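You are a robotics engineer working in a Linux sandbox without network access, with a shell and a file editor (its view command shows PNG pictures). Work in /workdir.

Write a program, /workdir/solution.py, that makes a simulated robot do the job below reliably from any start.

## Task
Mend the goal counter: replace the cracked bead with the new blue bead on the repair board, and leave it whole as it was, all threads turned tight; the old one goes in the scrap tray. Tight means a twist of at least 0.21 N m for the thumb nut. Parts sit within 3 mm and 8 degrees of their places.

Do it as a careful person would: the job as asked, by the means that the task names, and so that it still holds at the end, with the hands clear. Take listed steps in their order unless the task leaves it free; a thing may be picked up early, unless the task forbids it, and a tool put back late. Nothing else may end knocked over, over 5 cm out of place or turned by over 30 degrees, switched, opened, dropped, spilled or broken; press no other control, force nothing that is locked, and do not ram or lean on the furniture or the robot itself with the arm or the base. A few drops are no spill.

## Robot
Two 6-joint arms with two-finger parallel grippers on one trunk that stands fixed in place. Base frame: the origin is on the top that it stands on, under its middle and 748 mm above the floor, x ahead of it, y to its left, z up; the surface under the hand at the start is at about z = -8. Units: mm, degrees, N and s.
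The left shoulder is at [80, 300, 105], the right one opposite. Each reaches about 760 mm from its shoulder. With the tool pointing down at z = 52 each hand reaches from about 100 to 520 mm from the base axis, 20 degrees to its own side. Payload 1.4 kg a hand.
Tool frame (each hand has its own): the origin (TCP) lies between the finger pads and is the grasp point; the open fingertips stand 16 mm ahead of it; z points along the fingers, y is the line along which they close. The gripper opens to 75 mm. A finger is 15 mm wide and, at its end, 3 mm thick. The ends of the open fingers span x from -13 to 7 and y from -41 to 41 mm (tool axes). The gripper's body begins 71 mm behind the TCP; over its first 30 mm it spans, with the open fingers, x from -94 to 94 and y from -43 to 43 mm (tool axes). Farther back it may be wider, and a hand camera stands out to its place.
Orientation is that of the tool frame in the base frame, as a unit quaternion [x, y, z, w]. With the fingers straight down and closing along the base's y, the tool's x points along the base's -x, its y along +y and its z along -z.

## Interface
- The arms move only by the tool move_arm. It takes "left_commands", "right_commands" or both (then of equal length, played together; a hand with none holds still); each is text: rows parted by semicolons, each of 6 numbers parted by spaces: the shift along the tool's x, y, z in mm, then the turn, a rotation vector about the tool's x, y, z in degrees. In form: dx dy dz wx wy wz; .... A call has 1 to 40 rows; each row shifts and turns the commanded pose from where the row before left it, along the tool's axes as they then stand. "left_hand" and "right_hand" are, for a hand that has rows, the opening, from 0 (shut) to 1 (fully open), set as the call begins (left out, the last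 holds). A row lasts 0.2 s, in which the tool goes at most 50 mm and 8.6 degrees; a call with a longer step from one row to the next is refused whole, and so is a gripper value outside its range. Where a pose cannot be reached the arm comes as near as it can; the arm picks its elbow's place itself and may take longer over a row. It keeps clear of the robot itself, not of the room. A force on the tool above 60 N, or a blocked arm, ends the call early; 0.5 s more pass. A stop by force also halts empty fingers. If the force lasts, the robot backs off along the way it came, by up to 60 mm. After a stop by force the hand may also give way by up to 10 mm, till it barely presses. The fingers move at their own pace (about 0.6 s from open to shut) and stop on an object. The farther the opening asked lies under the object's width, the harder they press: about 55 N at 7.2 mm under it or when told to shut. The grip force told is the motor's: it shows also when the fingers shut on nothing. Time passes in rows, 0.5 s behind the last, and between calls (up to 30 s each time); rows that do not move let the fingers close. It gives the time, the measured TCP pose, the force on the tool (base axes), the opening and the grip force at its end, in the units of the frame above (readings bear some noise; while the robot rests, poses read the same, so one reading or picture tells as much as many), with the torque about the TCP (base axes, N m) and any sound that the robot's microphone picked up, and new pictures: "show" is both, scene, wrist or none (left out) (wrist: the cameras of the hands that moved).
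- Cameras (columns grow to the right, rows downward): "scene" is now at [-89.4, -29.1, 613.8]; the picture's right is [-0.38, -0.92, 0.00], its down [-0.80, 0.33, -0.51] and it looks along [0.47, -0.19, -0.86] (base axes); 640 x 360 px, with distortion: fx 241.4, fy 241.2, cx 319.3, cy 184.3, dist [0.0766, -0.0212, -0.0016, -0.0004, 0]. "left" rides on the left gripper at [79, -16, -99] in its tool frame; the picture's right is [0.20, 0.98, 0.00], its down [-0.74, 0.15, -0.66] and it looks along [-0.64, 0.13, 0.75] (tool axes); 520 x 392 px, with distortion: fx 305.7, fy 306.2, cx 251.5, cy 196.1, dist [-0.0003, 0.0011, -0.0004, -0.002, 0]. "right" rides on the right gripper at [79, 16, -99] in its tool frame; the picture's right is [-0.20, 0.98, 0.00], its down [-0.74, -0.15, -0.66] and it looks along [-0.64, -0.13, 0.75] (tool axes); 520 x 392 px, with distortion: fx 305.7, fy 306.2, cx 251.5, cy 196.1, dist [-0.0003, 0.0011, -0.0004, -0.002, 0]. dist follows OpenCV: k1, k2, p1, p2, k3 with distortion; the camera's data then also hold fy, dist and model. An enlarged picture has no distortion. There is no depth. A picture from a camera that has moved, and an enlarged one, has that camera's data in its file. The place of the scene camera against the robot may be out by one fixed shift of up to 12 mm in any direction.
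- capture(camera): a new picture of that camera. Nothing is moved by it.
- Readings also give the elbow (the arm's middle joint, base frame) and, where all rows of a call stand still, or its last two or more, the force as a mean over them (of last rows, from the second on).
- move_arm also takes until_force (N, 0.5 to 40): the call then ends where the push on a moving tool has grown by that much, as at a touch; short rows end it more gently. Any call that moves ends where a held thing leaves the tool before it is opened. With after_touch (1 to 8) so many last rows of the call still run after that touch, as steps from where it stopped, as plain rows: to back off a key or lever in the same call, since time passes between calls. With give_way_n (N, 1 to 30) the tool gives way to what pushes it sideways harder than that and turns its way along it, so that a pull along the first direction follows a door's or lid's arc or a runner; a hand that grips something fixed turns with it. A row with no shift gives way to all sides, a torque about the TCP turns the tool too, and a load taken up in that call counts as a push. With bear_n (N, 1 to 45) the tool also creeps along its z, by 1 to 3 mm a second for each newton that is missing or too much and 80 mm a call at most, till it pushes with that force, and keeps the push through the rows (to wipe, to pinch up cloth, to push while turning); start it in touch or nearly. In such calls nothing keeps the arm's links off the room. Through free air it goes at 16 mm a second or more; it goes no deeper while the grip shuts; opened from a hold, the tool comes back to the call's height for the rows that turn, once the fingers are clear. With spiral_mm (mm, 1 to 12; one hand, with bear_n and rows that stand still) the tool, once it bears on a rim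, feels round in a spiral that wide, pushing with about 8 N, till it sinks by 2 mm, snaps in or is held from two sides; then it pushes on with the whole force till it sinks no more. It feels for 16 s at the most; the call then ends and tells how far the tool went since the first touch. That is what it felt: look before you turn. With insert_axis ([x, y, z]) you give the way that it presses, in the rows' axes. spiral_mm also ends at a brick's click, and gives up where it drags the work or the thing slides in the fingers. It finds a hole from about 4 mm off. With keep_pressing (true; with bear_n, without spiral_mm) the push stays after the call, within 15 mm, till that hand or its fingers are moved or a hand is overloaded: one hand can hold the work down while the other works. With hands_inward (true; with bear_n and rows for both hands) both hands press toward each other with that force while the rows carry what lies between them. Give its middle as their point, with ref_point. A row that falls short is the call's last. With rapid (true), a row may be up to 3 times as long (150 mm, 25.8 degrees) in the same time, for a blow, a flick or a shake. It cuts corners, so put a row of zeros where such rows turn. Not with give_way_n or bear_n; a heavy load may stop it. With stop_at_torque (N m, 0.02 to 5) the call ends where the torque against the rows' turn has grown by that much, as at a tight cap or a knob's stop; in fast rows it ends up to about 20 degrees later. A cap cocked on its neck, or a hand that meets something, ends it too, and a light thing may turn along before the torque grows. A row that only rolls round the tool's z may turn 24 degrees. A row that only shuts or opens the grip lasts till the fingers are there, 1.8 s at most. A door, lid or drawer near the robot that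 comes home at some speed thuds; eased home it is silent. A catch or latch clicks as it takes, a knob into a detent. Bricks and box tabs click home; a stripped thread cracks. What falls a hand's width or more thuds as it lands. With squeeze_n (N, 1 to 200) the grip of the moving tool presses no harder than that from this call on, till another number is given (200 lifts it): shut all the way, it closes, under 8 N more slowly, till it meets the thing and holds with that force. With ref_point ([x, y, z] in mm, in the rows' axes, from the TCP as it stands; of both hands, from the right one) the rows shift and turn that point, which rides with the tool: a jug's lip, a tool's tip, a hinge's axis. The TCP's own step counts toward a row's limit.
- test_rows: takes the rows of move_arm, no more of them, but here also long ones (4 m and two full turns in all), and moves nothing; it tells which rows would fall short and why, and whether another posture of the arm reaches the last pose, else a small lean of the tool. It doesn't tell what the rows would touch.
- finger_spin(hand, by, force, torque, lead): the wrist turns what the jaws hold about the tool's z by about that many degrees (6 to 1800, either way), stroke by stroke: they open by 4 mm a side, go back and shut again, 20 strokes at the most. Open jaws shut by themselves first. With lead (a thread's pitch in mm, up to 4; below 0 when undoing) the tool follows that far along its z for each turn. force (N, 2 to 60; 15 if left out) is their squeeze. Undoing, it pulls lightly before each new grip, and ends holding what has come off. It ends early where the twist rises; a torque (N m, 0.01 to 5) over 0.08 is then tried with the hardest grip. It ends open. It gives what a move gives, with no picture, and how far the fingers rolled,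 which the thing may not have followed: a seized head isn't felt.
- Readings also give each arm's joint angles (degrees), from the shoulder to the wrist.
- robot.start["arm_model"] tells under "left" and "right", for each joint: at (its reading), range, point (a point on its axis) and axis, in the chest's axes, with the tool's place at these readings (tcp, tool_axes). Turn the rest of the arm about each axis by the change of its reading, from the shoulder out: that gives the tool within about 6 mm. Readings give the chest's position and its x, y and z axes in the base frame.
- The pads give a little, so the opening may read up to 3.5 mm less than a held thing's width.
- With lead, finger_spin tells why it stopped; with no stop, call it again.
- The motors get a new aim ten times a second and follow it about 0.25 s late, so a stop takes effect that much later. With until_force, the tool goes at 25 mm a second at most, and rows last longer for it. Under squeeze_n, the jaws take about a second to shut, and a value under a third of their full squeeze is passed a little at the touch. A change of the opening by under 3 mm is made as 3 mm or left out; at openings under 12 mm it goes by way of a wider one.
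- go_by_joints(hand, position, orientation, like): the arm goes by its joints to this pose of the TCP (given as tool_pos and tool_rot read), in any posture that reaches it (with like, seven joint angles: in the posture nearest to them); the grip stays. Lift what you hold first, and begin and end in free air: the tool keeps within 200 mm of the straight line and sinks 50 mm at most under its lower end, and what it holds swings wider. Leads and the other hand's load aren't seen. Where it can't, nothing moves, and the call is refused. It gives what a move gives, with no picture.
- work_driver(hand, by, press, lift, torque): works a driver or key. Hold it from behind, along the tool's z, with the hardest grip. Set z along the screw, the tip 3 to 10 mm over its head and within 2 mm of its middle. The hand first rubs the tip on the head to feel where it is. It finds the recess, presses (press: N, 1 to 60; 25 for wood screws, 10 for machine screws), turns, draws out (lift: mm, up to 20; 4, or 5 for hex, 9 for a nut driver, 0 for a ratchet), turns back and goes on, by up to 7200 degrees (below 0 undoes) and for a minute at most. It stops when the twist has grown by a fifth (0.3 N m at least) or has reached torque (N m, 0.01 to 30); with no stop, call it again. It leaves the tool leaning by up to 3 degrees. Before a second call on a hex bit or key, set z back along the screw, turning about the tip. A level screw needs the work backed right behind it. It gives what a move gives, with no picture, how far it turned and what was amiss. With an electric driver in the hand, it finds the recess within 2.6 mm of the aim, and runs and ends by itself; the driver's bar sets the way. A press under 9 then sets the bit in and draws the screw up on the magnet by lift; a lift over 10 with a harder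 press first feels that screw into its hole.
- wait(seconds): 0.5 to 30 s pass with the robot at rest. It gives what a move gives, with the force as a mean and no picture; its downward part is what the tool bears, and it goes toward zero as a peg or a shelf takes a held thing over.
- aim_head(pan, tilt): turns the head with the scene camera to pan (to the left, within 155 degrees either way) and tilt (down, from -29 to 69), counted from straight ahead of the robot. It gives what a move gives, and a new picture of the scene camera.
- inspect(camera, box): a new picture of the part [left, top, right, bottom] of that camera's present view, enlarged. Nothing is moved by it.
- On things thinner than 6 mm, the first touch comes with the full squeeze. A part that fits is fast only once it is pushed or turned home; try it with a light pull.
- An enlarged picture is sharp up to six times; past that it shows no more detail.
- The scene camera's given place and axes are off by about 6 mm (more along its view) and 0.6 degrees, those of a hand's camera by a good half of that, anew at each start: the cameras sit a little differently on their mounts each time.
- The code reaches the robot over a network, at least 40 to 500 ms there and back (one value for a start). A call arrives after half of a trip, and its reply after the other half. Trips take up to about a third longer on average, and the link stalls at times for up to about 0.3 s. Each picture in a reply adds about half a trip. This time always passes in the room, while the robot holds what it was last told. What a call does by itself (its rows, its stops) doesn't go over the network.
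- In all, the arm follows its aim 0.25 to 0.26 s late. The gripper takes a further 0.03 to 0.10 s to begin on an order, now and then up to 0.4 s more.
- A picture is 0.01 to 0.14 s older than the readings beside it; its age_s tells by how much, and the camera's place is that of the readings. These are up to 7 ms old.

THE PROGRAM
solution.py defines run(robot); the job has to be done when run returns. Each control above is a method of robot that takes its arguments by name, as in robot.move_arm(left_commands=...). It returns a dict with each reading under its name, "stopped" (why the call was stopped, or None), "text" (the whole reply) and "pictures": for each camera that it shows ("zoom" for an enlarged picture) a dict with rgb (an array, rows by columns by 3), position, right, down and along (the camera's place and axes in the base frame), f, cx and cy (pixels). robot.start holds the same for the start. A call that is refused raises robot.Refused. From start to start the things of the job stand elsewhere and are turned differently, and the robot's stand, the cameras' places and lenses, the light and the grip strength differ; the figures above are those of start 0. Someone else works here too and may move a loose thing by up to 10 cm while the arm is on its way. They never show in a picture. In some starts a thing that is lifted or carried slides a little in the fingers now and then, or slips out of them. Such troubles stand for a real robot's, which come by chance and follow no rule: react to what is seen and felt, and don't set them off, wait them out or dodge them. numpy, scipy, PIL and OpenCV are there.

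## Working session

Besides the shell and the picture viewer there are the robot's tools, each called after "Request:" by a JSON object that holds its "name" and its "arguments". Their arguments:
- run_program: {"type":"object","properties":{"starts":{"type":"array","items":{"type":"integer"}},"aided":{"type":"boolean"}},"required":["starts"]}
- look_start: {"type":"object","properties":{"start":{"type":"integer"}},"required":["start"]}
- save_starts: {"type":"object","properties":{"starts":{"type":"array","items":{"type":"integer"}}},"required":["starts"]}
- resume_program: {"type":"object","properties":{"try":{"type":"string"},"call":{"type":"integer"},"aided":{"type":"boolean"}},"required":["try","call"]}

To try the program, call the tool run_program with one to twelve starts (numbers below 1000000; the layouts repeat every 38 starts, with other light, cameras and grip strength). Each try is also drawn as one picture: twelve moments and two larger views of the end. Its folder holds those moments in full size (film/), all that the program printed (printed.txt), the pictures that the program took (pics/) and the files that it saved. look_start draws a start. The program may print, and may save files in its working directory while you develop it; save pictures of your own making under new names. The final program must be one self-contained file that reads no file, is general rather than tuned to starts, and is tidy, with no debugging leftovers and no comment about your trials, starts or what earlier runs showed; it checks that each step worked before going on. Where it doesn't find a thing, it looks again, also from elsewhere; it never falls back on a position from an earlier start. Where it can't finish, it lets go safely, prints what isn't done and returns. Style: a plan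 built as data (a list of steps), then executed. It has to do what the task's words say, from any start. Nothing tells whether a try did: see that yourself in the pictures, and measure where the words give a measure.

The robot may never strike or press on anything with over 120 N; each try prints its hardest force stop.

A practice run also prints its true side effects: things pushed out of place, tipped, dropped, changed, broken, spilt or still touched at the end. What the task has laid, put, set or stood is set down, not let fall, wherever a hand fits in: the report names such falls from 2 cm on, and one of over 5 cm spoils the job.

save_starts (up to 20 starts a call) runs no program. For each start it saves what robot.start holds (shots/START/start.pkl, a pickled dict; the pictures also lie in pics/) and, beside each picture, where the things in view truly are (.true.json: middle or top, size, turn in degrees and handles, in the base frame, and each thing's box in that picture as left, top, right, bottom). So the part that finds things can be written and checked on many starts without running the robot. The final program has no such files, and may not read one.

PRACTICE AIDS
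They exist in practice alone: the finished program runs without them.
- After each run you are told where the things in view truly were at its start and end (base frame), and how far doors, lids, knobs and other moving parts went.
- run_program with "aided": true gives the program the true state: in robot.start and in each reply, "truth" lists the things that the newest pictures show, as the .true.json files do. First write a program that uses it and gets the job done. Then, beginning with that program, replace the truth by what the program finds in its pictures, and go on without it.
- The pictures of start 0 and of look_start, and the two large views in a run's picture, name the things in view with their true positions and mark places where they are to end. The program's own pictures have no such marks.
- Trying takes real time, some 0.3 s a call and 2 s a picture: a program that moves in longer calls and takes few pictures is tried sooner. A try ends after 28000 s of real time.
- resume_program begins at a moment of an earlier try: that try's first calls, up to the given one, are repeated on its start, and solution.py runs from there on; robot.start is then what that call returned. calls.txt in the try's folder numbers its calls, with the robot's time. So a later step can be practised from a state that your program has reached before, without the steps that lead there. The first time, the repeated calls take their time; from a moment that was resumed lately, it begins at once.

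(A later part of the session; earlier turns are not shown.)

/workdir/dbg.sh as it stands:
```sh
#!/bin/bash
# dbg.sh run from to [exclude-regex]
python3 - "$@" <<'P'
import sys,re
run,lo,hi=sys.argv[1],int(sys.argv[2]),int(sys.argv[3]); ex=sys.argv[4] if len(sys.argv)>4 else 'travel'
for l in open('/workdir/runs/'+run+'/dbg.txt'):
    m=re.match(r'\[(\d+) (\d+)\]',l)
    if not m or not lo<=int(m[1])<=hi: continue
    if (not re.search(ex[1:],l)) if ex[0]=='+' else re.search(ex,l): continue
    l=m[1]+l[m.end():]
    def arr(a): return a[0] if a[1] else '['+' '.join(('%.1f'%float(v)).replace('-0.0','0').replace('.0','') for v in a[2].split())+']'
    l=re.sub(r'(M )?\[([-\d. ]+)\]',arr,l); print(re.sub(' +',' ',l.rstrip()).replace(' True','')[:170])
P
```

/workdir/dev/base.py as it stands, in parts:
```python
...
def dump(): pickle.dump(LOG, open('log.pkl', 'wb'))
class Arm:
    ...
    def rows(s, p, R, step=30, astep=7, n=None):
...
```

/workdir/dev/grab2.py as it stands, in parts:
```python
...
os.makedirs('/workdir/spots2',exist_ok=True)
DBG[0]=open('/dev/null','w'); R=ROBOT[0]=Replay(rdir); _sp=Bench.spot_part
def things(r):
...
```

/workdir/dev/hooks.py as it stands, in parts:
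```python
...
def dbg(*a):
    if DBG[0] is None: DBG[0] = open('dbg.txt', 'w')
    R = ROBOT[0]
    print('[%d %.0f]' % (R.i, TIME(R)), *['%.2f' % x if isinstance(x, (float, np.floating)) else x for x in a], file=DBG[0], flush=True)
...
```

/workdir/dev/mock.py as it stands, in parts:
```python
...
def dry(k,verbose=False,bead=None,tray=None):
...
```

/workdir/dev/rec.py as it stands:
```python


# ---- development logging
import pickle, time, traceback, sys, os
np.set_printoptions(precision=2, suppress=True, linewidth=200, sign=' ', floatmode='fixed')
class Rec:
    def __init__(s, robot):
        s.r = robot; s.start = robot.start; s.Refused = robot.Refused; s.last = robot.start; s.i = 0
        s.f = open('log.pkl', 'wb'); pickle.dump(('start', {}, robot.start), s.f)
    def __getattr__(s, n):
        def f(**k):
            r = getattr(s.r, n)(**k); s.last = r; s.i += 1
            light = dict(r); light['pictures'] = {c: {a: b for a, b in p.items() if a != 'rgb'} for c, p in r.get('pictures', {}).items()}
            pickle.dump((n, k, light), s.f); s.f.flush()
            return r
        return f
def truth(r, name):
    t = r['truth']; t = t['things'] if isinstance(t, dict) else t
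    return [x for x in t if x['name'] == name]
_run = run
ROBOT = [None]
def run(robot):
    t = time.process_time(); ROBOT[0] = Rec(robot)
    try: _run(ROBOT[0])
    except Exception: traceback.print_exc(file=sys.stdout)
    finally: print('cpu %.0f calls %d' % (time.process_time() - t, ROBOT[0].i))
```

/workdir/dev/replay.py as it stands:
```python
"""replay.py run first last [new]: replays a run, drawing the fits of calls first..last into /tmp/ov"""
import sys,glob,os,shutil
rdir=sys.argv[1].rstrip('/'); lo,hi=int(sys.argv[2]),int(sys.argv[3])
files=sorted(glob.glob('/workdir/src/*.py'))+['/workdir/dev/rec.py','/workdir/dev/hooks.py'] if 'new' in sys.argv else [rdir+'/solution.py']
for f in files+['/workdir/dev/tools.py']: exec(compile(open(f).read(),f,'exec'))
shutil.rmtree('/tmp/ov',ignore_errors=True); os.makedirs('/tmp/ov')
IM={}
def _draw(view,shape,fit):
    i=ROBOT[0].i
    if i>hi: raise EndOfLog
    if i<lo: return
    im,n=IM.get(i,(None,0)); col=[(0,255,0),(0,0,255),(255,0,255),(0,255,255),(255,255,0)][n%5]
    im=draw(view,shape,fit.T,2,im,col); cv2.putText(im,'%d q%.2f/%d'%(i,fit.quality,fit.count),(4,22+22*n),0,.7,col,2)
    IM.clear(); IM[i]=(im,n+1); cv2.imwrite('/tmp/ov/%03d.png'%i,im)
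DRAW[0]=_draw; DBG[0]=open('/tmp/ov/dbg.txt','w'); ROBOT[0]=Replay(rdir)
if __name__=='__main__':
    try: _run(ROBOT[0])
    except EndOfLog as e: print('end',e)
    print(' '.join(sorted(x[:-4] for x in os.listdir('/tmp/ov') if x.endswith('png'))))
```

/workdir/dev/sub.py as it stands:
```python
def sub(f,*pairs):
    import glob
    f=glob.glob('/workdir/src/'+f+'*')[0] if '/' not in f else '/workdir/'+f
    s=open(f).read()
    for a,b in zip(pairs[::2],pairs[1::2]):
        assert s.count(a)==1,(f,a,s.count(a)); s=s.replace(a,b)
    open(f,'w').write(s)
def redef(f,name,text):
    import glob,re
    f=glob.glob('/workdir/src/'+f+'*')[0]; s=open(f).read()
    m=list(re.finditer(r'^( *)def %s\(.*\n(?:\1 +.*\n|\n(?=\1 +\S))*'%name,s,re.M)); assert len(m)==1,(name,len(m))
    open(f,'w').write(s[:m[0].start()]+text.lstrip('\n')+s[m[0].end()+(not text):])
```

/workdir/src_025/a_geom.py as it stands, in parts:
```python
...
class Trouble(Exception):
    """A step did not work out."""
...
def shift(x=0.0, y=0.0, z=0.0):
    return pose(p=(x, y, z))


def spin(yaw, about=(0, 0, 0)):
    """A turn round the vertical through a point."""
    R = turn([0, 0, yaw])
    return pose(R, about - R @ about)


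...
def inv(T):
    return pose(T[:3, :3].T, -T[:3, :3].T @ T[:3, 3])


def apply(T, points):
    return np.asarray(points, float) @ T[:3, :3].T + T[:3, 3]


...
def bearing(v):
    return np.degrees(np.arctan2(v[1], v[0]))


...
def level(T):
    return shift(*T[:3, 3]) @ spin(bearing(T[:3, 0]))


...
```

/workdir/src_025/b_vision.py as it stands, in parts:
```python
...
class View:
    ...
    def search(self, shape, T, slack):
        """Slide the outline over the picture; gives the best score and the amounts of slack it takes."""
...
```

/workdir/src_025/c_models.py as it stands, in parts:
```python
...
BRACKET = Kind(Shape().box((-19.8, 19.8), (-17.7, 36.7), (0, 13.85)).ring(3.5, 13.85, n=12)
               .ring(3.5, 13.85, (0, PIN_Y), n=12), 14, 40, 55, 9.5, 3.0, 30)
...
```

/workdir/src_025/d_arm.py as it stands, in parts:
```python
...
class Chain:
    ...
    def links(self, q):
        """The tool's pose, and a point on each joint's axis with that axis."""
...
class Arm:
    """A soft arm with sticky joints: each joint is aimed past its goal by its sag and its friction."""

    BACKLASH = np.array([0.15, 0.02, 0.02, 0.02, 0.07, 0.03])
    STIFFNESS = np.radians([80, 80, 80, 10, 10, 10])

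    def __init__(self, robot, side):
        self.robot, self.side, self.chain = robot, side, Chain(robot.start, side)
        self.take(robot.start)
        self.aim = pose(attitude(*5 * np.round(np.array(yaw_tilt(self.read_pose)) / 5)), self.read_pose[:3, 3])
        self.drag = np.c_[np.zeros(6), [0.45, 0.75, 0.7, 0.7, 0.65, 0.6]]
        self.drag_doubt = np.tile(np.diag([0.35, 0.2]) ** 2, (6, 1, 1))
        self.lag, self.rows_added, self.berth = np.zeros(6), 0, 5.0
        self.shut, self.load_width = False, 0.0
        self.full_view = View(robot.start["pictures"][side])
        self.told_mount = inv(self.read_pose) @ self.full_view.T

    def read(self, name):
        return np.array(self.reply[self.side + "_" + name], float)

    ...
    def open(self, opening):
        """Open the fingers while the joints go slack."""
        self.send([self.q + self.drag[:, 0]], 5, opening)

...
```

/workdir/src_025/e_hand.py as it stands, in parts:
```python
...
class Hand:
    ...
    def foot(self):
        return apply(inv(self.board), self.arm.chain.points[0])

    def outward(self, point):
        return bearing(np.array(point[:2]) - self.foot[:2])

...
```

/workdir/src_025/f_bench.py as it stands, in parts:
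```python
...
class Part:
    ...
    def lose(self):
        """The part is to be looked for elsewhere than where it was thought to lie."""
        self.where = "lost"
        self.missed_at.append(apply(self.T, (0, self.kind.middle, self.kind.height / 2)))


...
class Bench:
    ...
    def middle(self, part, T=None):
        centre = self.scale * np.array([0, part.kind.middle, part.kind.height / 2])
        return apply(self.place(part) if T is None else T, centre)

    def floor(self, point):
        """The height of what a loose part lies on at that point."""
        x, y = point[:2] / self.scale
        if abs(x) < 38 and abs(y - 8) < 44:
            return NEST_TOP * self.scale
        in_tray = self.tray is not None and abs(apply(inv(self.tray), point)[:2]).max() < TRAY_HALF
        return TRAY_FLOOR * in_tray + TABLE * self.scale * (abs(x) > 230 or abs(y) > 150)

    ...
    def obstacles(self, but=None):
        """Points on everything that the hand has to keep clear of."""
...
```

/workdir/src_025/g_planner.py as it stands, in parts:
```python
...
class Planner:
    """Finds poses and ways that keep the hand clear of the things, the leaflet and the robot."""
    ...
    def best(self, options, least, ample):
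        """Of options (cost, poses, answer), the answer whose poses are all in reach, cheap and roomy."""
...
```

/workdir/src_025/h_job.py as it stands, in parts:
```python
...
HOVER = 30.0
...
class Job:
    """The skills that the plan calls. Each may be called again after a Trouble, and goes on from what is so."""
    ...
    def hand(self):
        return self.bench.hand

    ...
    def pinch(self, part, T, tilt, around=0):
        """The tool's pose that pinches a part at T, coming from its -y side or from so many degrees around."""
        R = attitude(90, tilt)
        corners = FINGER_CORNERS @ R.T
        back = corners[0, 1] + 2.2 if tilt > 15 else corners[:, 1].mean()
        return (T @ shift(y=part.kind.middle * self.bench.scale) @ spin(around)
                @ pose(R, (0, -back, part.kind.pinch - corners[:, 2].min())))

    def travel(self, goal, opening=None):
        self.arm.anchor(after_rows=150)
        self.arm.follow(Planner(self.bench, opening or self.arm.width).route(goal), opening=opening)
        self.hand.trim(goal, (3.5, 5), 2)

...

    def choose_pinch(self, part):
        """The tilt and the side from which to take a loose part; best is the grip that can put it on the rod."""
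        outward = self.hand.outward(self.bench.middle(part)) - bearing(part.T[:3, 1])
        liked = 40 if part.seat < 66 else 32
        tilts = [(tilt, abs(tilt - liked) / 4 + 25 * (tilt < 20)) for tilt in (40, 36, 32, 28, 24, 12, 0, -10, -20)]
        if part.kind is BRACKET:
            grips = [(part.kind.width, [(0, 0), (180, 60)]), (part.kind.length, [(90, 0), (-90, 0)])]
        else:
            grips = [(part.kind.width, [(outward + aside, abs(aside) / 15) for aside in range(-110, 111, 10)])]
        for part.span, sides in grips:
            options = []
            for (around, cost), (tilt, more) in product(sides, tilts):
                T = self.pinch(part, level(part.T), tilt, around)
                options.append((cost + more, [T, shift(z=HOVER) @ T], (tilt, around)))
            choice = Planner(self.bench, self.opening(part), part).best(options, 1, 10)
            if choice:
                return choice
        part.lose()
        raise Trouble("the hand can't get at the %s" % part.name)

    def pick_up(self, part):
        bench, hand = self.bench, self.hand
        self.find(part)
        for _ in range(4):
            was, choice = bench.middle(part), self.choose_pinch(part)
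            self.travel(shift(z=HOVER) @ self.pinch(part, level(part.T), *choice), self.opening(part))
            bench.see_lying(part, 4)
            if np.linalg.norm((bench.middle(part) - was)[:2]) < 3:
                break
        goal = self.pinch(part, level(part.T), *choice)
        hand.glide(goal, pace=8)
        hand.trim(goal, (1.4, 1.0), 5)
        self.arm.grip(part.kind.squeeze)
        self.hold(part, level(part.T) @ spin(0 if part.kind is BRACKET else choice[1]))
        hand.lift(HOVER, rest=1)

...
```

View /workdir/runs/025_start16/film.png

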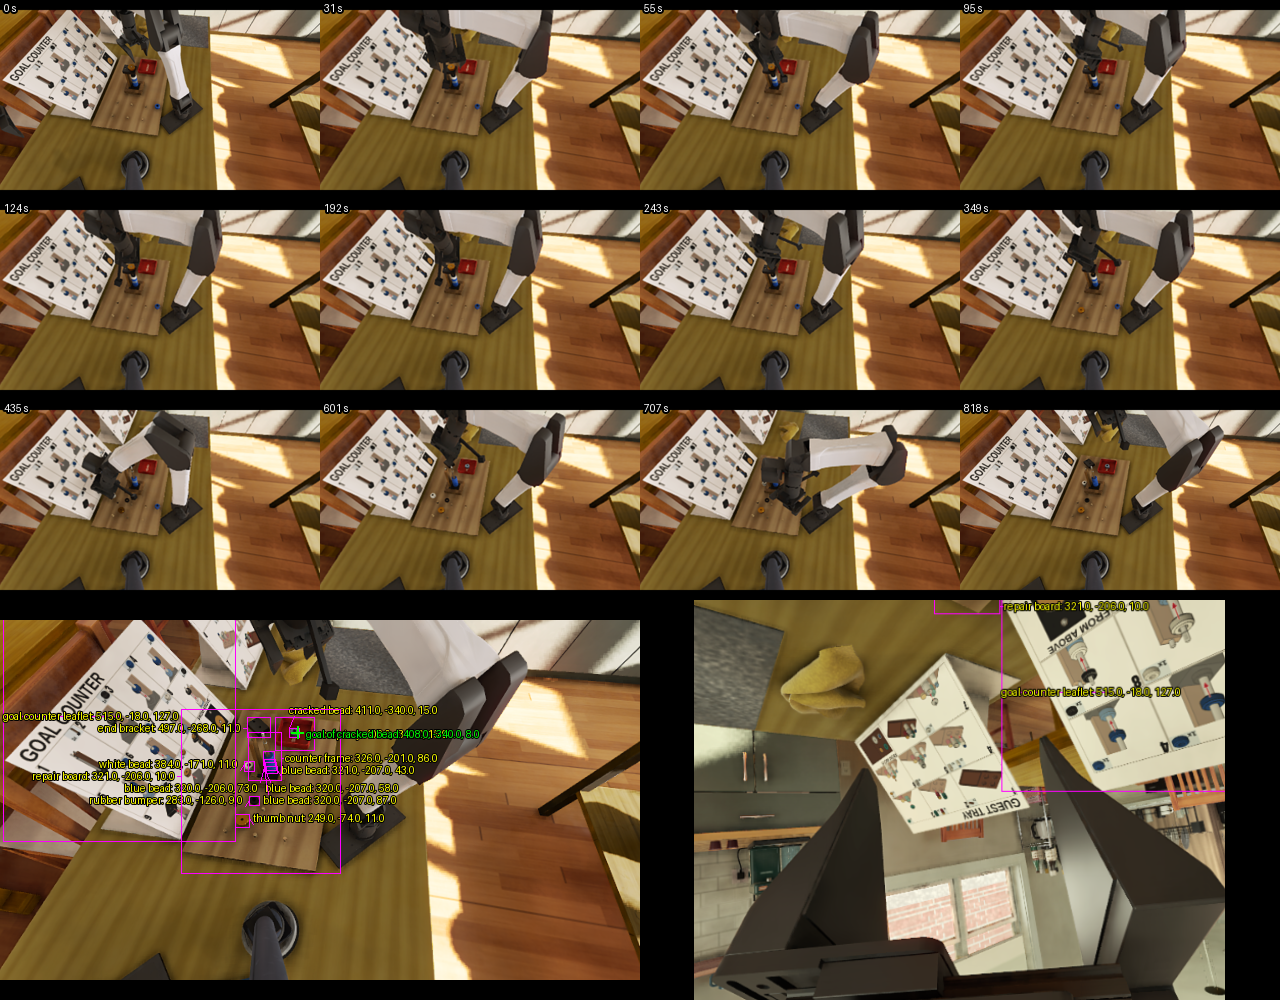

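```bash
cd /workdir && cat > /tmp/t.py <<'EOF'
import sys; lo_,hi_=int(sys.argv[2]),int(sys.argv[3]); sys.argv=['x','runs/'+sys.argv[1],'9999',sys.argv[3]]+sys.argv[4:]; __name__='x'; exec(open('/workdir/dev/replay.py').read())
_f=Arm.follow; _s=Arm.send; A=[0]
def send(s,aims,*a,**k): A[0]=aims[-1]; _s(s,aims,*a,**k)
def f(s,path,free=True,*a,**k):
    q0=s.q; d=s.drag.copy(); _f(s,path,free,*a,**k)
    if ROBOT[0].i>=lo_: print(ROBOT[0].i,int(free),'want',(path[-1]-q0)[1:4],'got',(s.q-q0)[1:4],'aim-q',(A[0]-s.q)[1:4],'sag',d[1:4,0],'fr',d[1:4,1])
Arm.follow=f; Arm.send=send
try: _run(ROBOT[0])
except EndOfLog: pass
EOF
python3 /tmp/t.py 025_start37 147 172; ./dbg.sh 025_start37 165 176 "not clear" | cut -c1-150; for r in runs/025*; do echo -n "$r "; grep -E "glide|travel" $r/dbg.txt | python3 -c "
import sys,re,numpy as np
m=np.array([[float(v) for v in re.search(r'miss \[(.*?)\]',l)[1].split()] for l in sys.stdin if 'miss' in l]); print(np.sort(np.linalg.norm(m,axis=1))[-5:].round(1), end=' ')"; echo trimfalse $(grep -c "trim False" $r/dbg.txt) wig $(grep -c wiggle $r/dbg.txt); done
```

```text
147 1 want [  1.49 -10.65   8.72] got [  1.19 -10.45   8.81] aim-q [ 0.87 -1.08  0.52] sag [ 0.35  0.12  0.01] fr [ 0.22  1.00  0.59]
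148 1 want [ 11.42  18.25 -39.68] got [ 10.93  18.89 -39.59] aim-q [ 0.71  0.42 -0.68] sag [ 0.50  0.02 -0.03] fr [ 0.28  1.05  0.56]
149 1 want [ 0.55 -0.76  0.00] got [ 0.36 -0.64  0.10] aim-q [ 1.21 -1.40 -0.19] sag [ 0.82 -0.40 -0.09] fr [ 0.20  0.88  0.59]
151 0 want [ 2.37  4.72 -7.08] got [ 2.16  4.20 -6.34] aim-q [ 1.40  0.99 -1.42] sag [ 0.91 -0.46 -0.09] fr [ 0.28  0.93  0.59]
153 1 want [-2.09 -4.28  6.33] got [-0.09 -4.75  6.29] aim-q [-1.37 -0.92  0.54] sag [ 0.91 -0.46 -0.09] fr [ 0.28  0.93  0.59]
Trying to take off the end bracket: something holds the hand up.
154 1 want [-0.57 -1.46  2.03] got [ 0.04 -1.35  1.63] aim-q [ 0.02 -1.17  0.95] sag [ 0.91 -0.24 -0.07] fr [ 0.28  0.83  0.60]
156 1 want [-6.10  8.51 -8.57] got [-4.17  8.40 -8.42] aim-q [-1.29  0.67 -0.77] sag [ 0.91 -0.28  0.07] fr [ 0.28  0.84  0.69]
157 1 want [-1.90  0.00  0.00] got [-0.76 -0.02 -0.04] aim-q [-1.14 -0.20  0.04] sag [ 0.47 -0.22 -0.00] fr [ 0.47  0.88  0.73]
158 1 want [-1.10  0.00  0.00] got [-0.01 -0.01  0.01] aim-q [-1.48 -0.21 -0.01] sag [ 0.19 -0.22 -0.00] fr [ 0.58  0.88  0.73]
160 1 want [ 1.12  4.24 -6.47] got [ 1.00  4.06 -6.47] aim-q [ 0.89  0.83 -0.73] sag [ 0.19 -0.22 -0.00] fr [ 0.58  0.88  0.73]
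161 1 want [ 0.00  0.41 -0.27] got [-0.07  0.81 -0.57] aim-q [ 0.32  0.36 -0.43] sag [ 0.24 -0.15 -0.00] fr [ 0.62  0.91  0.73]
162 1 want [ 0.00 -0.24  0.00] got [ 0.04 -0.57  0.00] aim-q [ 0.21 -0.80  0.09] sag [ 0.24 -0.27  0.09] fr [ 0.62  0.86  0.69]
163 1 want [ 0.11  0.00  0.48] got [ 0.00  0.00  0.48] aim-q [ 0.97 -0.14  0.78] sag [ 0.24 -0.14  0.09] fr [ 0.62  0.76  0.69]
165 1 want [-2.36 -4.14  6.46] got [-1.30 -3.80  6.30] aim-q [-1.43 -1.24  0.94] sag [ 0.24 -0.14  0.09] fr [ 0.62  0.76  0.69]
166 1 want [ 0.66 -2.41  0.52] got [ 0.42 -2.42  0.78] aim-q [ 0.94 -1.09  0.61] sag [-0.11 -0.27  0.15] fr [ 0.81  0.82  0.72]
168 0 want [ 3.05  3.83 -6.31] got [ 2.70  3.64 -5.95] aim-q [ 1.21  0.74 -0.98] sag [-0.02 -0.27  0.06] fr [ 0.87  0.82  0.69]
170 1 want [-2.27 -4.19  6.42] got [-1.65 -4.38  6.49] aim-q [-1.51 -0.90  0.68] sag [-0.02 -0.27  0.06] fr [ 0.87  0.82  0.69]
172 1 want [-10.81 -19.19  44.32] got [-11.12 -19.01  44.18] aim-q [-1.01  0.43 -0.51] sag [-0.31 -0.18  0.03] fr [ 1.01  0.79  0.68]
165 glide [107.7 -21.1 50.3] y31 t32 miss [-1.9 -1 -9.3] F [-0.4 0.1 -1.1] w 35.90
165 == park end bracket
166 travel [116.8 -21 49.4] y30 t32 miss [-1.3 0.8 1.5] w 35.90
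167 held end bracket q0.71/92 d [0.3 0.5 -0.5 0.6 -0.2 0.4] at [112.3 -22.2 31 0.4 -0.5 -59.5]
167 locate False q0.07/33 d [0 0 0] s0.928 [115.5 -20.2 50.9] y30 t32
168 glide [116.4 -21 16.9] y29 t32 miss [0.1 0.3 3.1] F [-0.7 1.3 0.9] w 35.90
170 glide [116.3 -20 50.4] y30 t32 miss [0.2 0 -3.6] F [-0.5 -1.2 -0.9] w 49.00
171 locate False q0.29/42 d [0 0 0] s0.928 [116.5 -20.1 46.8] y30 t31
171 lying end bracket q0.41/113 [112.6 -22.6 1 0.1 -0.1 -59.8] d [-0.6 0 0.9]
171 == draw_off bumper
172 travel [0 -3.7 180.2] y90 t28 miss [1.5 -2.8 0.7] w 31.90
173 locate q0.16/331 d [2.5 0.7 0.6] s0.928 [3.9 -5.7 181.4] y90 t28
173 on rod bumper False q0.11/77 rise 0.00 -> 0.00 [1.6 2.7 -1.2 1.8]
174 glide [0 -3.7 111.3] y90 t28 miss [1 -0.2 0.5] F [0.1 -0.2 0.6] w 31.90
175 locate q0.24/599 d [1.6 1.8 0.2] s0.928 [2.6 -2 112] y90 t28
175 on rod bumper q0.35/76 rise 0.00 -> 0.03 [-0.4 0 0 0]
176 trim n1 [0.6 0 0.4]
runs/025_start0 [4.2 4.4 4.4 4.7 6.6] trimfalse 1 wig 2
runs/025_start16 [4.2 4.3 4.5 4.7 5.3] trimfalse 0 wig 0
runs/025_start21 [4.4 4.6 5.4 5.6 7.9] trimfalse 1 wig 1
runs/025_start24 [5.4 5.5 5.8 6.3 7.9] trimfalse 1 wig 3
runs/025_start25 [6.  6.7 7.7 7.8 7.8] trimfalse 0 wig 3
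runs/025_start28 [4.6 5.2 5.6 5.6 7.4] trimfalse 0 wig 1
runs/025_start33 [5.2 5.7 7.  7.3 7.5] trimfalse 3 wig 2
runs/025_start34 [4.9 5.3 6.8 7.3 8.5] trimfalse 0 wig 2
runs/025_start35 [5.5 5.7 6.1 6.8 7.3] trimfalse 4 wig 2
runs/025_start36 [4.4 4.5 4.7 5.4 9.9] trimfalse 1 wig 2
runs/025_start37 [5.4 6.1 7.8 9.5 9.7] trimfalse 4 wig 1
runs/025_start7 [5.  5.5 5.5 5.6 8.9] trimfalse 1 wig 5
```

```bash
cd /workdir && cat > dev/fric.py <<'EOF'
import sys; name=sys.argv[1]; sys.argv=['x','runs/'+name,'99999','99999']; __name__='x'; exec(open('/workdir/dev/replay.py').read().replace("shutil.rmtree('/tmp/ov',ignore_errors=True); os.makedirs('/tmp/ov')","").replace("open('/tmp/ov/dbg.txt','w')","open('/dev/null','w')"))
_f=Arm.follow; _s=Arm.send; A=[0]; D=[]
def send(s,aims,*a,**k): A[0]=aims[-1]; _s(s,aims,*a,**k)
def f(s,path,free=True,*a,**k):
    q0=s.q; d=s.drag.copy(); _f(s,path,free,*a,**k)
    D.append(dict(side=s.side,free=free,q0=q0,q=s.q,path=np.array(path),aim=A[0],drag=d,links=s.chain.links(s.q),i=ROBOT[0].i))
Arm.follow=f; Arm.send=send
try: _run(ROBOT[0])
except EndOfLog: pass
pickle.dump([d for d in D if d['side']==D[-1]['side']],open('/workdir/fric/%s.pkl'%name,'wb'))
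EOF
mkdir -p fric; time (ls -d runs/025* | xargs -n1 basename | xargs -P 2 -I{} sh -c 'python3 dev/fric.py {} >/dev/null 2>&1'); cat > /tmp/t2.py <<'EOF'
import pickle,glob,numpy as np,cv2
np.set_printoptions(precision=2,suppress=True,linewidth=200,sign=' ',floatmode='fixed')
def load(d):
    T,P,A=d['links']; hand=T[:3,3]-100*T[:3,2]
    ms=[(1,(P[1]+P[2])/2,1.2),(2,(P[2]+P[3])/2,0.9),(3,P[4],0.5),(5,hand,0.9)]
    return np.array([sum(m*9.8*np.cross(A[j],p-P[j])[2]/1000 for k,p,m in ms if k>=j) for j in range(6)])
files=sorted(glob.glob('/workdir/fric/*.pkl')); im=np.full((3*240,6*300,3),255,np.uint8)
for n,f in enumerate(files):
    D=pickle.load(open(f,'rb')); out=[]
    for j in (1,2,3):
        X=[];Y=[]
        for d in D:
            st=np.diff(np.vstack([d['q0'],d['path']]),axis=0)[:,j]; w=np.sign(st[-1]); run=abs(st*np.cumprod((np.sign(st)==w)[::-1])[::-1]).sum()+w*(d['q']-d['path'][-1])[j]
            if d['free'] and w and run>0.3:
                g=load(d)[j]; X.append([1,g,w,w*abs(g)]); Y.append((d['aim']-d['q'])[j])
                if n%2==0: cv2.circle(im,(int(n//2*300+abs(g)*(30,40,150)[j-1]),int(j*240-120-Y[-1]*60)),2,(0,0,255) if w>0 else (255,0,0),-1)
        X,Y=np.array(X),np.array(Y); c=np.linalg.lstsq(X,Y,rcond=None)[0]; out.append('%s r%.2f'%(c,(Y-X@c).std()))
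    print(f[-12:-4],*out)
im[::120]=0; im[:,::300]=0; cv2.imwrite('/tmp/m.png',im)
EOF
python3 /tmp/t2.py
```

```text
5_start0 [-0.02  0.01  0.18  0.13] r0.21 [ 0.61  0.17 -0.28  0.24] r0.18 [ 0.02  0.03  0.42  0.51] r0.22
_start16 [-0.00  0.01  0.28  0.11] r0.24 [ 0.83  0.20  0.40  0.09] r0.18 [ 0.00  0.07  0.52  0.32] r0.19
_start21 [-0.12  0.00  0.17  0.15] r0.18 [ 1.17  0.26  0.14  0.14] r0.18 [ 0.06  0.15  0.56  0.47] r0.19
_start24 [ 0.01  0.03  0.34  0.11] r0.16 [ 0.54  0.14  0.50  0.08] r0.23 [ 0.02  0.12  0.49  0.42] r0.27
_start25 [ 0.01  0.03  0.22  0.14] r0.18 [ 1.71  0.38  0.82  0.02] r0.22 [-0.10 -0.07  0.58  0.29] r0.19
_start28 [-0.09  0.02  0.29  0.12] r0.17 [-0.04  0.01  0.70  0.03] r0.17 [-0.21 -0.16  0.54  0.45] r0.20
_start33 [-0.00  0.02  0.29  0.12] r0.21 [ 1.13  0.26 -1.05  0.37] r0.27 [ 0.07  0.18  0.41  0.37] r0.25
_start34 [ 0.09  0.05  0.32  0.10] r0.17 [ 0.33  0.10  0.45  0.09] r0.16 [-0.00  0.09  0.71  0.23] r0.19
_start35 [-0.06  0.02  0.19  0.14] r0.21 [-1.02 -0.18 -0.49  0.28] r0.27 [ 0.18  0.43  0.59  0.30] r0.25
_start36 [-0.06  0.02  0.35  0.11] r0.15 [-0.36 -0.04 -0.20  0.22] r0.18 [-0.05 -0.02  0.56  0.31] r0.22
_start37 [-0.10 -0.01  0.24  0.12] r0.29 [ 1.41  0.33 -0.02  0.18] r0.23 [-0.00 -0.03  0.51  0.41] r0.20
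5_start7 [-0.01  0.02  0.22  0.13] r0.18 [-0.34 -0.02  0.03  0.17] r0.20 [ 0.15  0.18  0.39  0.66] r0.21
real	4m14.236s
user	8m18.383s
sys	0m5.391s
```

View /tmp/m.png

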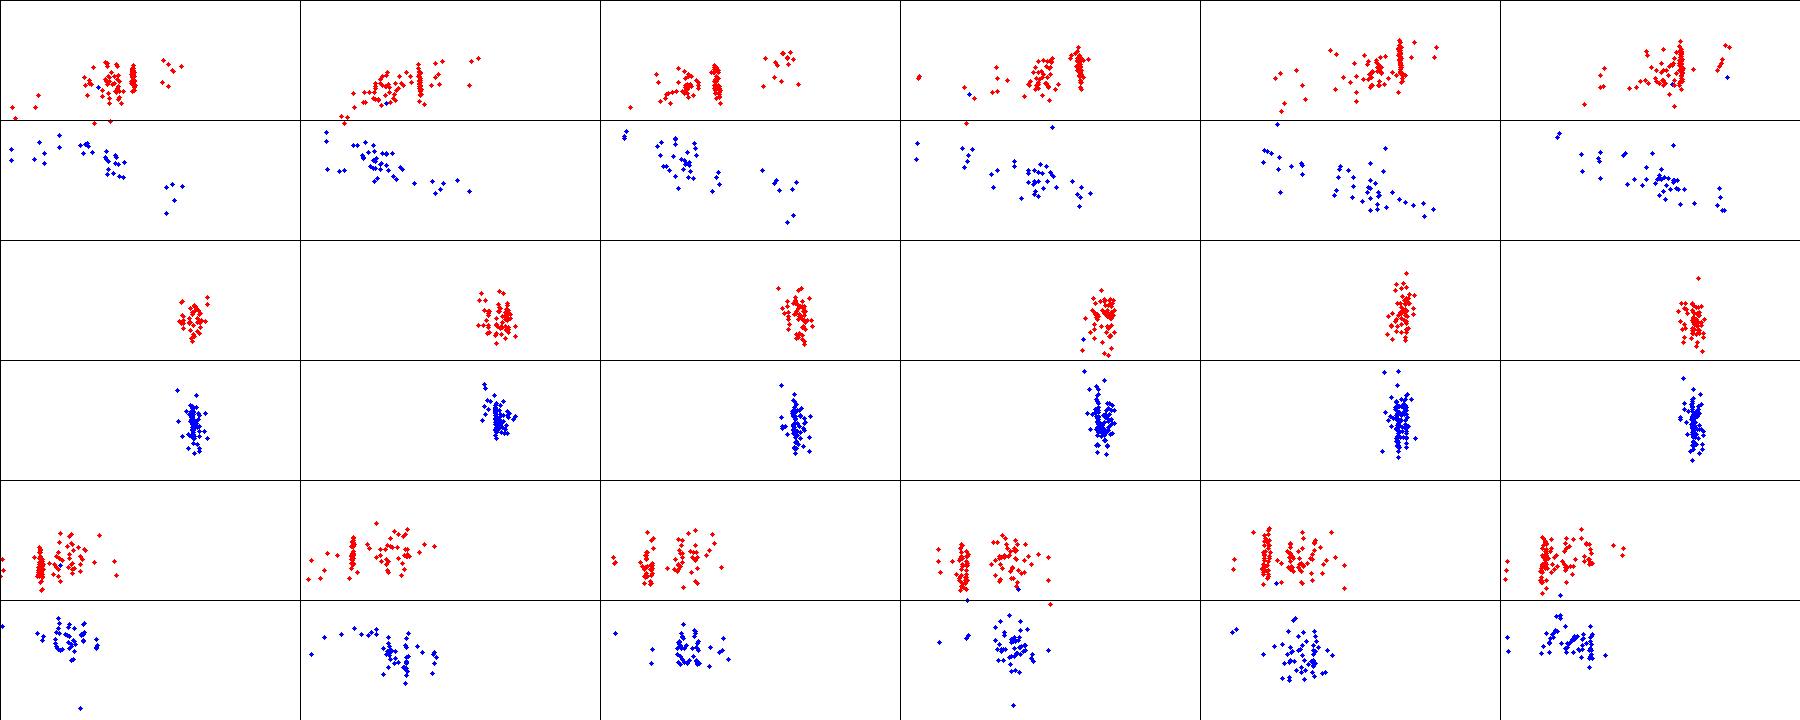

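```bash
cd /workdir && cat > dev/fric_fit.py <<'EOF'
import pickle,glob,numpy as np
np.set_printoptions(precision=2,suppress=True,linewidth=200,sign=' ',floatmode='fixed')
def load(d):
    T,P,A=d['links']; pts=np.array([P[2],P[3],T[:3,3]-100*T[:3,2]]); W=np.array([10.,9,9])
    g=np.array([sum(w*np.cross(A[j],p-P[j])[2]/1000 for k,p,w in zip((2,3,5),pts,W) if k>=j) for j in range(6)]); return abs(g)
R=[pickle.load(open(f,'rb')) for f in sorted(glob.glob('/workdir/fric/*.pkl'))]
for D in R:
    for d in D:
        d['g']=load(d); s=d['steps']=np.diff(np.vstack([d['q0'],d['path']]),axis=0); w=np.sign(s)*(abs(s).sum(0)>.04); d['w']=w[-1]
        lr=(abs(s)*np.cumprod((w==w[-1])[::-1],axis=0)[::-1]).sum(0); d['asked']=lr*abs(w[-1]); d['run']=np.maximum(abs(w[-1])*lr+w[-1]*(d['q']-d['path'][-1]),0)
def sim(f0=(.45,.75,.7,.7,.65,.6),k=np.zeros(6),q=(.0005,.00015),fade=None,sag=.2,r=.12,stuck=False,own=0):
    E=[[] for _ in range(6)]
    for D in R:
        x=np.c_[np.zeros(6),f0]; P=np.tile(np.diag([.35 if not fade else sag,.2])**2,(6,1,1))
        for d in D:
            y=d['aim']-d['q']-d['w']*k*d['g']; far=(1+abs(d['steps']).sum())*(1-own)+own*6*abs(d['steps']).sum(0)
            if fade:
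                kept=np.exp(-far/fade); x[:,0]*=kept; P[:,0]*=kept[:,None]; P[:,:,0]*=kept[:,None]; P[:,0,0]+=sag**2*(1-kept**2); P[:,1,1]+=q[1]*far
            else: P+=np.diag(q)*far[:,None,None]
            for j in range(6):
                h=np.array([1,d['w'][j]]); e=y[j]-h@x[j]; short=d['w'][j]*e>.1
                if d['free'] and (d['run'][j]>.12 or d['asked'][j]>.8): E[j].append(e)
                if d['free'] and (d['run'][j]>.12 or stuck and short):
                    g=P[j]@h/(h@P[j]@h+r*r); x[j]+=g*np.clip(e,-.8,.8); P[j]-=np.outer(g,h@P[j])
            x=x.clip([-1.5,0.2*(not k.any())],[1.5,1.6])
    return '%s max %s'%(np.array([np.sqrt(np.mean(np.square(e))) for e in E]),np.array([np.abs(e).max() for e in E]))
print('old',sim())
K=dict(f0=(.45,.25,.25,.52,.6,.6),k=np.array([0,.125,.125,.4,.4,0]))
print('load',sim(**K)); print('load stuck',sim(stuck=True,**K))
for fade in (10,30,100):
  for qf in (1e-6,3e-5):
    for own in (0,.9): print(fade,qf,own,sim(fade=fade,q=(0,qf),stuck=True,own=own,**K))
print('r',sim(fade=30,q=(0,1e-5),stuck=True,own=.9,r=.2,**K))
print('no5',sim(fade=30,q=(0,1e-5),stuck=True,own=.9,r=.2,f0=K['f0'],k=K['k']*[1,1,1,1,0,0]))
EOF
python3 dev/fric_fit.py
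```

```text
old [ 0.18  0.31  0.27  0.29  0.38  0.37] max [ 0.77  2.01  1.24  1.41  1.80  1.51]
load [ 0.18  0.25  0.27  0.29  0.39  0.38] max [ 0.79  1.60  1.16  1.36  1.94  1.51]
load stuck [ 0.18  0.25  0.27  0.29  0.38  0.38] max [ 0.79  1.60  1.16  2.27  1.62  1.51]
10 1e-06 0 [ 0.16  0.22  0.27  0.24  0.33  0.31] max [ 0.81  1.69  1.13  1.54  1.47  1.42]
10 1e-06 0.9 [ 0.16  0.22  0.27  0.25  0.33  0.31] max [ 0.80  1.73  1.13  1.69  1.47  1.52]
10 3e-05 0 [ 0.16  0.23  0.27  0.25  0.32  0.31] max [ 0.78  1.63  1.19  1.42  1.46  1.33]
10 3e-05 0.9 [ 0.16  0.23  0.28  0.25  0.31  0.31] max [ 0.77  1.63  1.19  1.47  1.46  1.41]
30 1e-06 0 [ 0.16  0.22  0.26  0.24  0.33  0.31] max [ 0.81  1.66  1.12  1.37  1.45  1.41]
30 1e-06 0.9 [ 0.16  0.22  0.26  0.24  0.33  0.31] max [ 0.80  1.71  1.12  1.46  1.45  1.62]
30 3e-05 0 [ 0.16  0.23  0.27  0.25  0.32  0.31] max [ 0.77  1.62  1.18  1.32  1.46  1.32]
30 3e-05 0.9 [ 0.16  0.23  0.27  0.25  0.31  0.31] max [ 0.77  1.62  1.17  1.38  1.46  1.49]
100 1e-06 0 [ 0.16  0.22  0.25  0.25  0.34  0.32] max [ 0.82  1.64  1.12  1.30  1.45  1.58]
100 1e-06 0.9 [ 0.16  0.22  0.26  0.25  0.34  0.32] max [ 0.79  1.69  1.11  1.32  1.48  1.60]
100 3e-05 0 [ 0.16  0.23  0.26  0.26  0.32  0.31] max [ 0.77  1.60  1.17  1.32  1.46  1.41]
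100 3e-05 0.9 [ 0.16  0.23  0.26  0.25  0.33  0.32] max [ 0.76  1.59  1.16  1.28  1.46  1.44]
r [ 0.16  0.22  0.26  0.25  0.31  0.31] max [ 0.77  1.63  1.17  1.56  1.46  1.49]
no5 [ 0.16  0.22  0.26  0.25  0.32  0.31] max [ 0.77  1.63  1.17  1.56  1.47  1.49]
```

```bash
cd /workdir && cat > /tmp/t.py <<'EOF'
exec(open('/workdir/dev/fric_fit.py').read().split("print('old'")[0])
k=np.array([0,.125,.125,.4,0,0])
for j in range(6):
    res=[]
    for per in (3,4,5,6,7.5,9,10,12,15,18,20,24,30,36,45,60,90):
        v=[]
        for D in R:
            D=[d for d in D if d['free'] and d['run'][j]>.3]; w=np.array([d['w'][j] for d in D]); q=np.array([d['q'][j] for d in D])*2*np.pi/per; y=np.array([(d['aim']-d['q']-d['w']*k*d['g'])[j] for d in D])
            v.append([(y-X@np.linalg.lstsq(X,y,rcond=None)[0]).var() for X in (np.c_[w*w,w],np.c_[w*w,w,np.sin(q),np.cos(q),w*np.sin(q),w*np.cos(q)])])
        v=np.mean(v,0); res.append(v[1]/v[0])
    A=np.array([(min(d['run'][j],30),d['w'][j]*(d['aim']-d['q'])[j]-(k*d['g'])[j]) for D in R for d in D if d['free'] and d['run'][j]>.12])
    print(j,'%.2f'%v[0]**.5,np.array(res),'by run',np.array([A[(A[:,0]>a)&(A[:,0]<=b),1].mean() for a,b in((0,.5),(.5,1.5),(1.5,5),(5,15),(15,31))]))
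for n,D in enumerate(R):
    for d in D:
        y=(d['aim']-d['q']-d['w']*(.25+k*d['g']))
        for j in (1,2):
            if d['free'] and d['run'][j]>.12 and abs(y[j])>.85: print(n,d['i'],j,'%.2f'%y[j],d['w'][j],'run %.1f'%d['run'][j],len(d['path']))
EOF
python3 /tmp/t.py
```

```text
0 0.16 [ 0.90  0.92  0.92  0.90  0.91  0.92  0.91  0.90  0.90  0.92  0.89  0.89  0.90  0.90  0.85  0.83  0.83] by run [ 0.25  0.25  0.32  0.34  0.33]
1 0.20 [ 0.95  0.97  0.93  0.96  0.95  0.97  0.95  0.94  0.95  0.96  0.96  0.95  0.95  0.96  0.95  0.94  0.94] by run [ 0.29  0.24  0.31  0.20  0.24]
2 0.21 [ 0.95  0.94  0.95  0.95  0.94  0.95  0.95  0.96  0.96  0.96  0.95  0.97  0.97  0.96  0.96  0.96  0.96] by run [ 0.27  0.16  0.31  0.38  0.31]
3 0.22 [ 0.95  0.94  0.95  0.94  0.93  0.95  0.94  0.96  0.97  0.97  0.96  0.96  0.96  0.95  0.96  0.96  0.94] by run [ 0.68  0.61  0.61  0.65  0.64]
4 0.35 [ 0.83  0.81  0.73  0.63  0.63  0.86  0.71  0.73  0.70  0.64  0.69  0.83  0.77  0.52  0.47  0.48  0.47] by run [ 0.55  0.36  0.40  0.62  0.81]
5 0.34 [ 0.84  0.79  0.79  0.76  0.72  0.75  0.75  0.70  0.67  0.76  0.72  0.72  0.72  0.80  0.66  0.78  0.61] by run [ 0.44  0.24  0.22  0.49  0.63]
0 18 1 1.16 -1.0 run 1.6 15
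1 489 1 0.97 -1.0 run 0.6 6
1 551 1 0.99 -1.0 run 0.4 6
3 296 2 -0.90 -1.0 run 49.0 10
5 217 1 0.89 -1.0 run 1.2 10
6 140 1 0.92 -1.0 run 22.2 11
6 457 2 1.11 -1.0 run 20.9 8
10 89 2 -0.86 -1.0 run 12.8 18
10 134 1 1.52 -1.0 run 2.5 7
10 148 1 1.86 -1.0 run 1.1 15
```

```bash
cd /workdir && cat > /tmp/e.py <<'EOF'
exec(open('dev/sub.py').read())
redef('d','follow','''
    def load_friction(self, q):
        """The degrees of friction that the arm's own weight adds to each joint."""
        tool, points, axes = self.chain.links(q)
        weights = ((points[2], 10, 2), (points[3], 9, 3), (apply(tool, (0, 0, -100)), 9, 6))
        torque = sum(newtons * np.cross(axes, at - points)[:, 2] / 1000 * (np.arange(6) < bearers)
                     for at, newtons, bearers in weights)
        return self.FRICTION_BY_TORQUE * abs(torque)

    def follow(self, path, free=True, rest=4, press=0.0, **options):
        """Go through joint readings, pressing down by so many N. In free air, the miss teaches the drag."""
        path = np.array(path)
        steps = np.diff(np.vstack([self.q, path]), axis=0)
        ways = np.sign(steps) * (abs(steps).sum(0) > 0.04)
        tool, points, axes = self.chain.links(self.q)
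        levers = np.cross(axes, points - tool[:3, 3])[:, 2] / 1000
        far = 1 + np.cumsum(abs(steps).sum(1))
        kept = np.exp(-far / 40)
        friction = self.drag[:, 1] + [self.load_friction(q) for q in path]
        self.send(path + np.outer(kept, self.drag[:, 0]) + friction * ways + np.outer(press, levers / self.STIFFNESS),
                  rest, **options)
        fade = np.array([kept[-1], 1])
        self.drag = self.drag * fade
        self.drag_doubt = self.drag_doubt * np.outer(fade, fade) + np.diag([0.04 * (1 - kept[-1] ** 2), 2e-5 * far[-1]])
        way, miss = ways[-1], path[-1] - self.q
        last_run = (abs(steps) * np.cumprod((ways == way)[::-1], axis=0)[::-1]).sum(0)
        last_run = np.maximum(abs(way) * last_run - way * miss, 0)
        self.lag = np.clip(self.lag + way * last_run, -self.BACKLASH, self.BACKLASH)
        telling = (way * miss > 0.1) | (last_run > 0.12) & (way * miss > -friction[-1])
        for j in np.flatnonzero(free * telling):
            h, doubt = np.array([1, way[j]]), self.drag_doubt[j]
            gain = doubt @ h / (h @ doubt @ h + 0.13 ** 2)
            self.drag[j] += gain * np.clip(miss[j], -0.8, 0.8)
            doubt -= np.outer(gain, h @ doubt)
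        self.drag = self.drag.clip([-1.5, 0], [1.5, 1.4])
''')
sub('d','''    STIFFNESS = np.radians([80, 80, 80, 10, 10, 10])
''','''    STIFFNESS = np.radians([80, 80, 80, 10, 10, 10])
    FRICTION_BY_TORQUE = np.array([0, 0.125, 0.125, 0.4, 0, 0])
''','[0.45, 0.75, 0.7, 0.7, 0.65, 0.6]]','[0.33, 0.25, 0.3, 0.6, 0.6, 0.5]]','np.diag([0.35, 0.2]) ** 2','np.diag([0.2, 0.15]) ** 2')
EOF
python3 /tmp/e.py; cat > dev/dead.py <<'EOF'
"""dead.py kind layouts: where round the counter can't a part be taken?"""
import sys; args=sys.argv[1:]; __name__='x'; exec(open('/workdir/dev/mock.py').read())
class Done(BaseException): pass
MAPS=[]
def loosen(j,nut):
    be=j.bench; part={'bead':be.beads[4],'bracket':be.parts[7],'nut':nut}[args[0]]; be.new_bead.where='lost'; be.tray=shift(170,-100)
    for p in be.parts[5:9]: p.where='lost'
    pts=be.obstacles(part); rows=[]
    for y in range(140,20,-10):
        r=''
        for x in range(-70,71,10):
            part.where='board'; part.T=shift(x,y)@spin(float(args[1]))@shift(y=-part.kind.middle); loc=apply(inv(part.T),pts)[:,:2]-[0,part.kind.middle]
            gap=(abs(loc)-[20,28]).max(1).min() if part.kind is BRACKET else np.hypot(*loc.T).min()-part.kind.width/2
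            if gap<1 or be.floor(np.array([x,y,0]))>10: r+=' '; continue
            try: c=j.choose_pinch(part); r+='.' if c[0]>20 else 'o'
            except Trouble: r+='#'
        rows.append(r)
    MAPS.append(['%2d r%3.0f o%3.0f   '%(k,np.hypot(*j.hand.foot[:2]),j.hand.outward((0,0)))]+rows); raise Done
Job.loosen=loosen
for k in map(int,args[2:]):
    try: dry(k)
    except Done: pass
for r in zip(*MAPS): print(' | '.join(r))
EOF
(python3 dev/dead.py bead 0 16 21 28 33 37 > /tmp/a0 & python3 dev/dead.py bracket -20 16 21 28 33 37 > /tmp/a1; wait); cat /tmp/a0 /tmp/a1
```

```text
16 r276 o 66    | 21 r269 o 88    | 28 r244 o116    | 33 r344 o115    | 37 r342 o 41   
............... | ............... | ............... | ............... | ...............
............... | ............... | ............... | ............... | ...............
............... | ............... | ............... | ............... | ...............
............... | ............... | ............... | ............... | ...............
............... | ............... | ............... | ............... | ...............
............... | ............... | ............... | ............... | ...............
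.....oooooo.... | ......ooo...... | ...ooooooo..... | .....ooooo..... | ......ooo......
...oooo###ooo.. | ...ooooooooo... | ..ooo###oooo... | ...oooooooo.... | ....oooooooo...
..           .. | ...         ... | ..           .. | ...         ... | ...         o..
..           .. | ...         ... | ..           .. | ..o         ... | ...         o..
..           .. | ...         ... | ..           .. | ..#         ... | ...         #..
..           .. | ...         ... | ..           .. | ..#         ... | ...         #..
16 r276 o 66    | 21 r269 o 88    | 28 r244 o116    | 33 r344 o115    | 37 r342 o 41   
.........###### | ......########. | ......######### | ..........##### | ......########.
..............# | ............... | ............... | ............... | .......#######.
............... | ............... | ............... | ............... | ......########.
............... | ............... | ............... | ............... | .......######..
...ooo.o....... | ....oo......o.. | ...ooo.o....... | ....ooo........ | ....ooooooooo..
...oooo######.. |  ..oooooo...o.. | ...oo########.. |  ..oooooo...... |  ..oooooooooo..
..           o. |  ..        #... | ..           oo |  ..        ##.. |  ..        #...
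.o            . |  ..           o | #o            o |  .            . |  ..          oo
..            . |  o            o | ##            o | ##            o |  .            o
.             o | oo            o | #             o | ##            o | ..            o
.             . | .             o | #             o | .             o | .             .
.             . | .             . | #             . | .             . | .             .
```

```bash
cd /workdir && cat > /tmp/e.py <<'EOF'
exec(open('dev/sub.py').read())
redef('h','choose_pinch','''
    def choose_pinch(self, part):
        """The tilt, side and opening with which to take a loose part; best is a grip that can put it on the rod."""
        outward = self.hand.outward(self.bench.middle(part)) - bearing(part.T[:3, 1])
        liked = 40 if part.seat < 66 else 32
        tilts = [(tilt, abs(tilt - liked) / 4 + 25 * (tilt < 20)) for tilt in (40, 36, 32, 28, 24, 12, 0, -10, -20)]
        if part.kind is BRACKET:
            grips = [(part.kind.width, [(0, 0), (180, 60)]), (part.kind.length, [(90, 0), (-90, 0)])]
        else:
            grips = [(part.kind.width, [(outward + aside, abs(aside) / 15) for aside in range(-110, 111, 10)])]
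        for (narrower, least), (part.span, sides) in product(((0, 1), (5, -1), (5, -4)), grips):
            options, opening = [], self.opening(part) - narrower
            for (around, cost), (tilt, more) in product(sides, tilts):
                T = self.pinch(part, level(part.T), tilt, around)
                options.append((cost + more, [T, shift(z=HOVER) @ T], (tilt, around, opening)))
            choice = Planner(self.bench, opening, part).best(options, least, 10)
            if choice:
                return choice
        part.lose()
        raise Trouble("the hand can't get at the %s" % part.name)
''')
sub('h','''            was, choice = bench.middle(part), self.choose_pinch(part)
            self.travel(shift(z=HOVER) @ self.pinch(part, level(part.T), *choice), self.opening(part))
''','''            was, (tilt, around, opening) = bench.middle(part), self.choose_pinch(part)
            self.travel(shift(z=HOVER) @ self.pinch(part, level(part.T), tilt, around), opening)
''','goal = self.pinch(part, level(part.T), *choice)','goal = self.pinch(part, level(part.T), tilt, around)','else choice[1]))','else around))')
EOF
python3 /tmp/e.py; (python3 dev/dead.py bead 0 16 21 28 33 37 > /tmp/a0 & python3 dev/dead.py bracket -20 16 21 28 33 37 > /tmp/a1; wait); cat /tmp/a0 /tmp/a1
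```

```text
16 r276 o 66    | 21 r269 o 88    | 28 r244 o116    | 33 r344 o115    | 37 r342 o 41   
............... | ............... | ............... | ............... | ...............
............... | ............... | ............... | ............... | ...............
............... | ............... | ............... | ............... | ...............
............... | ............... | ............... | ............... | ...............
............... | ............... | ............... | ............... | ...............
............... | ............... | ............... | ............... | ...............
.....oooooo.... | ......ooo...... | ...ooooooo..... | .....ooooo..... | ......ooo......
...oooooooooo.. | ...ooooooooo... | ..oooooooooo... | ...oooooooo.... | ....oooooooo...
..           .. | ...         ... | ..           .. | ...         ... | ...         o..
..           .. | ...         ... | ..           .. | ..o         ... | ...         o..
..           .. | ...         ... | ..           .. | ...         ... | ...         o..
..           .. | ...         ... | ..           .. | ...         ... | ...         o..
16 r276 o 66    | 21 r269 o 88    | 28 r244 o116    | 33 r344 o115    | 37 r342 o 41   
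..........##### | ............... | .......#######. | ............... | ........######.
............... | ............... | ............... | ............... | .......#######.
............... | ............... | ............... | ............... | .......######..
............... | ............... | ............... | ............... | .......oooooo..
...ooo.o....... | ....oo......o.. | ...ooo.o....... | ....ooo........ | ....ooooooooo..
...ooooooooo... |  ..oooooo...o.. | ...ooooooooo... |  ..oooooo...... |  ..oooooooooo..
..           o. |  ..        o... | ..           oo |  ..        .... |  ..        o...
.o            . |  ..           o | .o            o |  .            . |  ..          oo
..            . |  o            o | ..            o | ..            o |  .            o
.             o | oo            o | .             o | ..            o | ..            o
.             . | .             o | .             o | .             o | .             .
.             . | .             . | .             . | .             . | .             .
```

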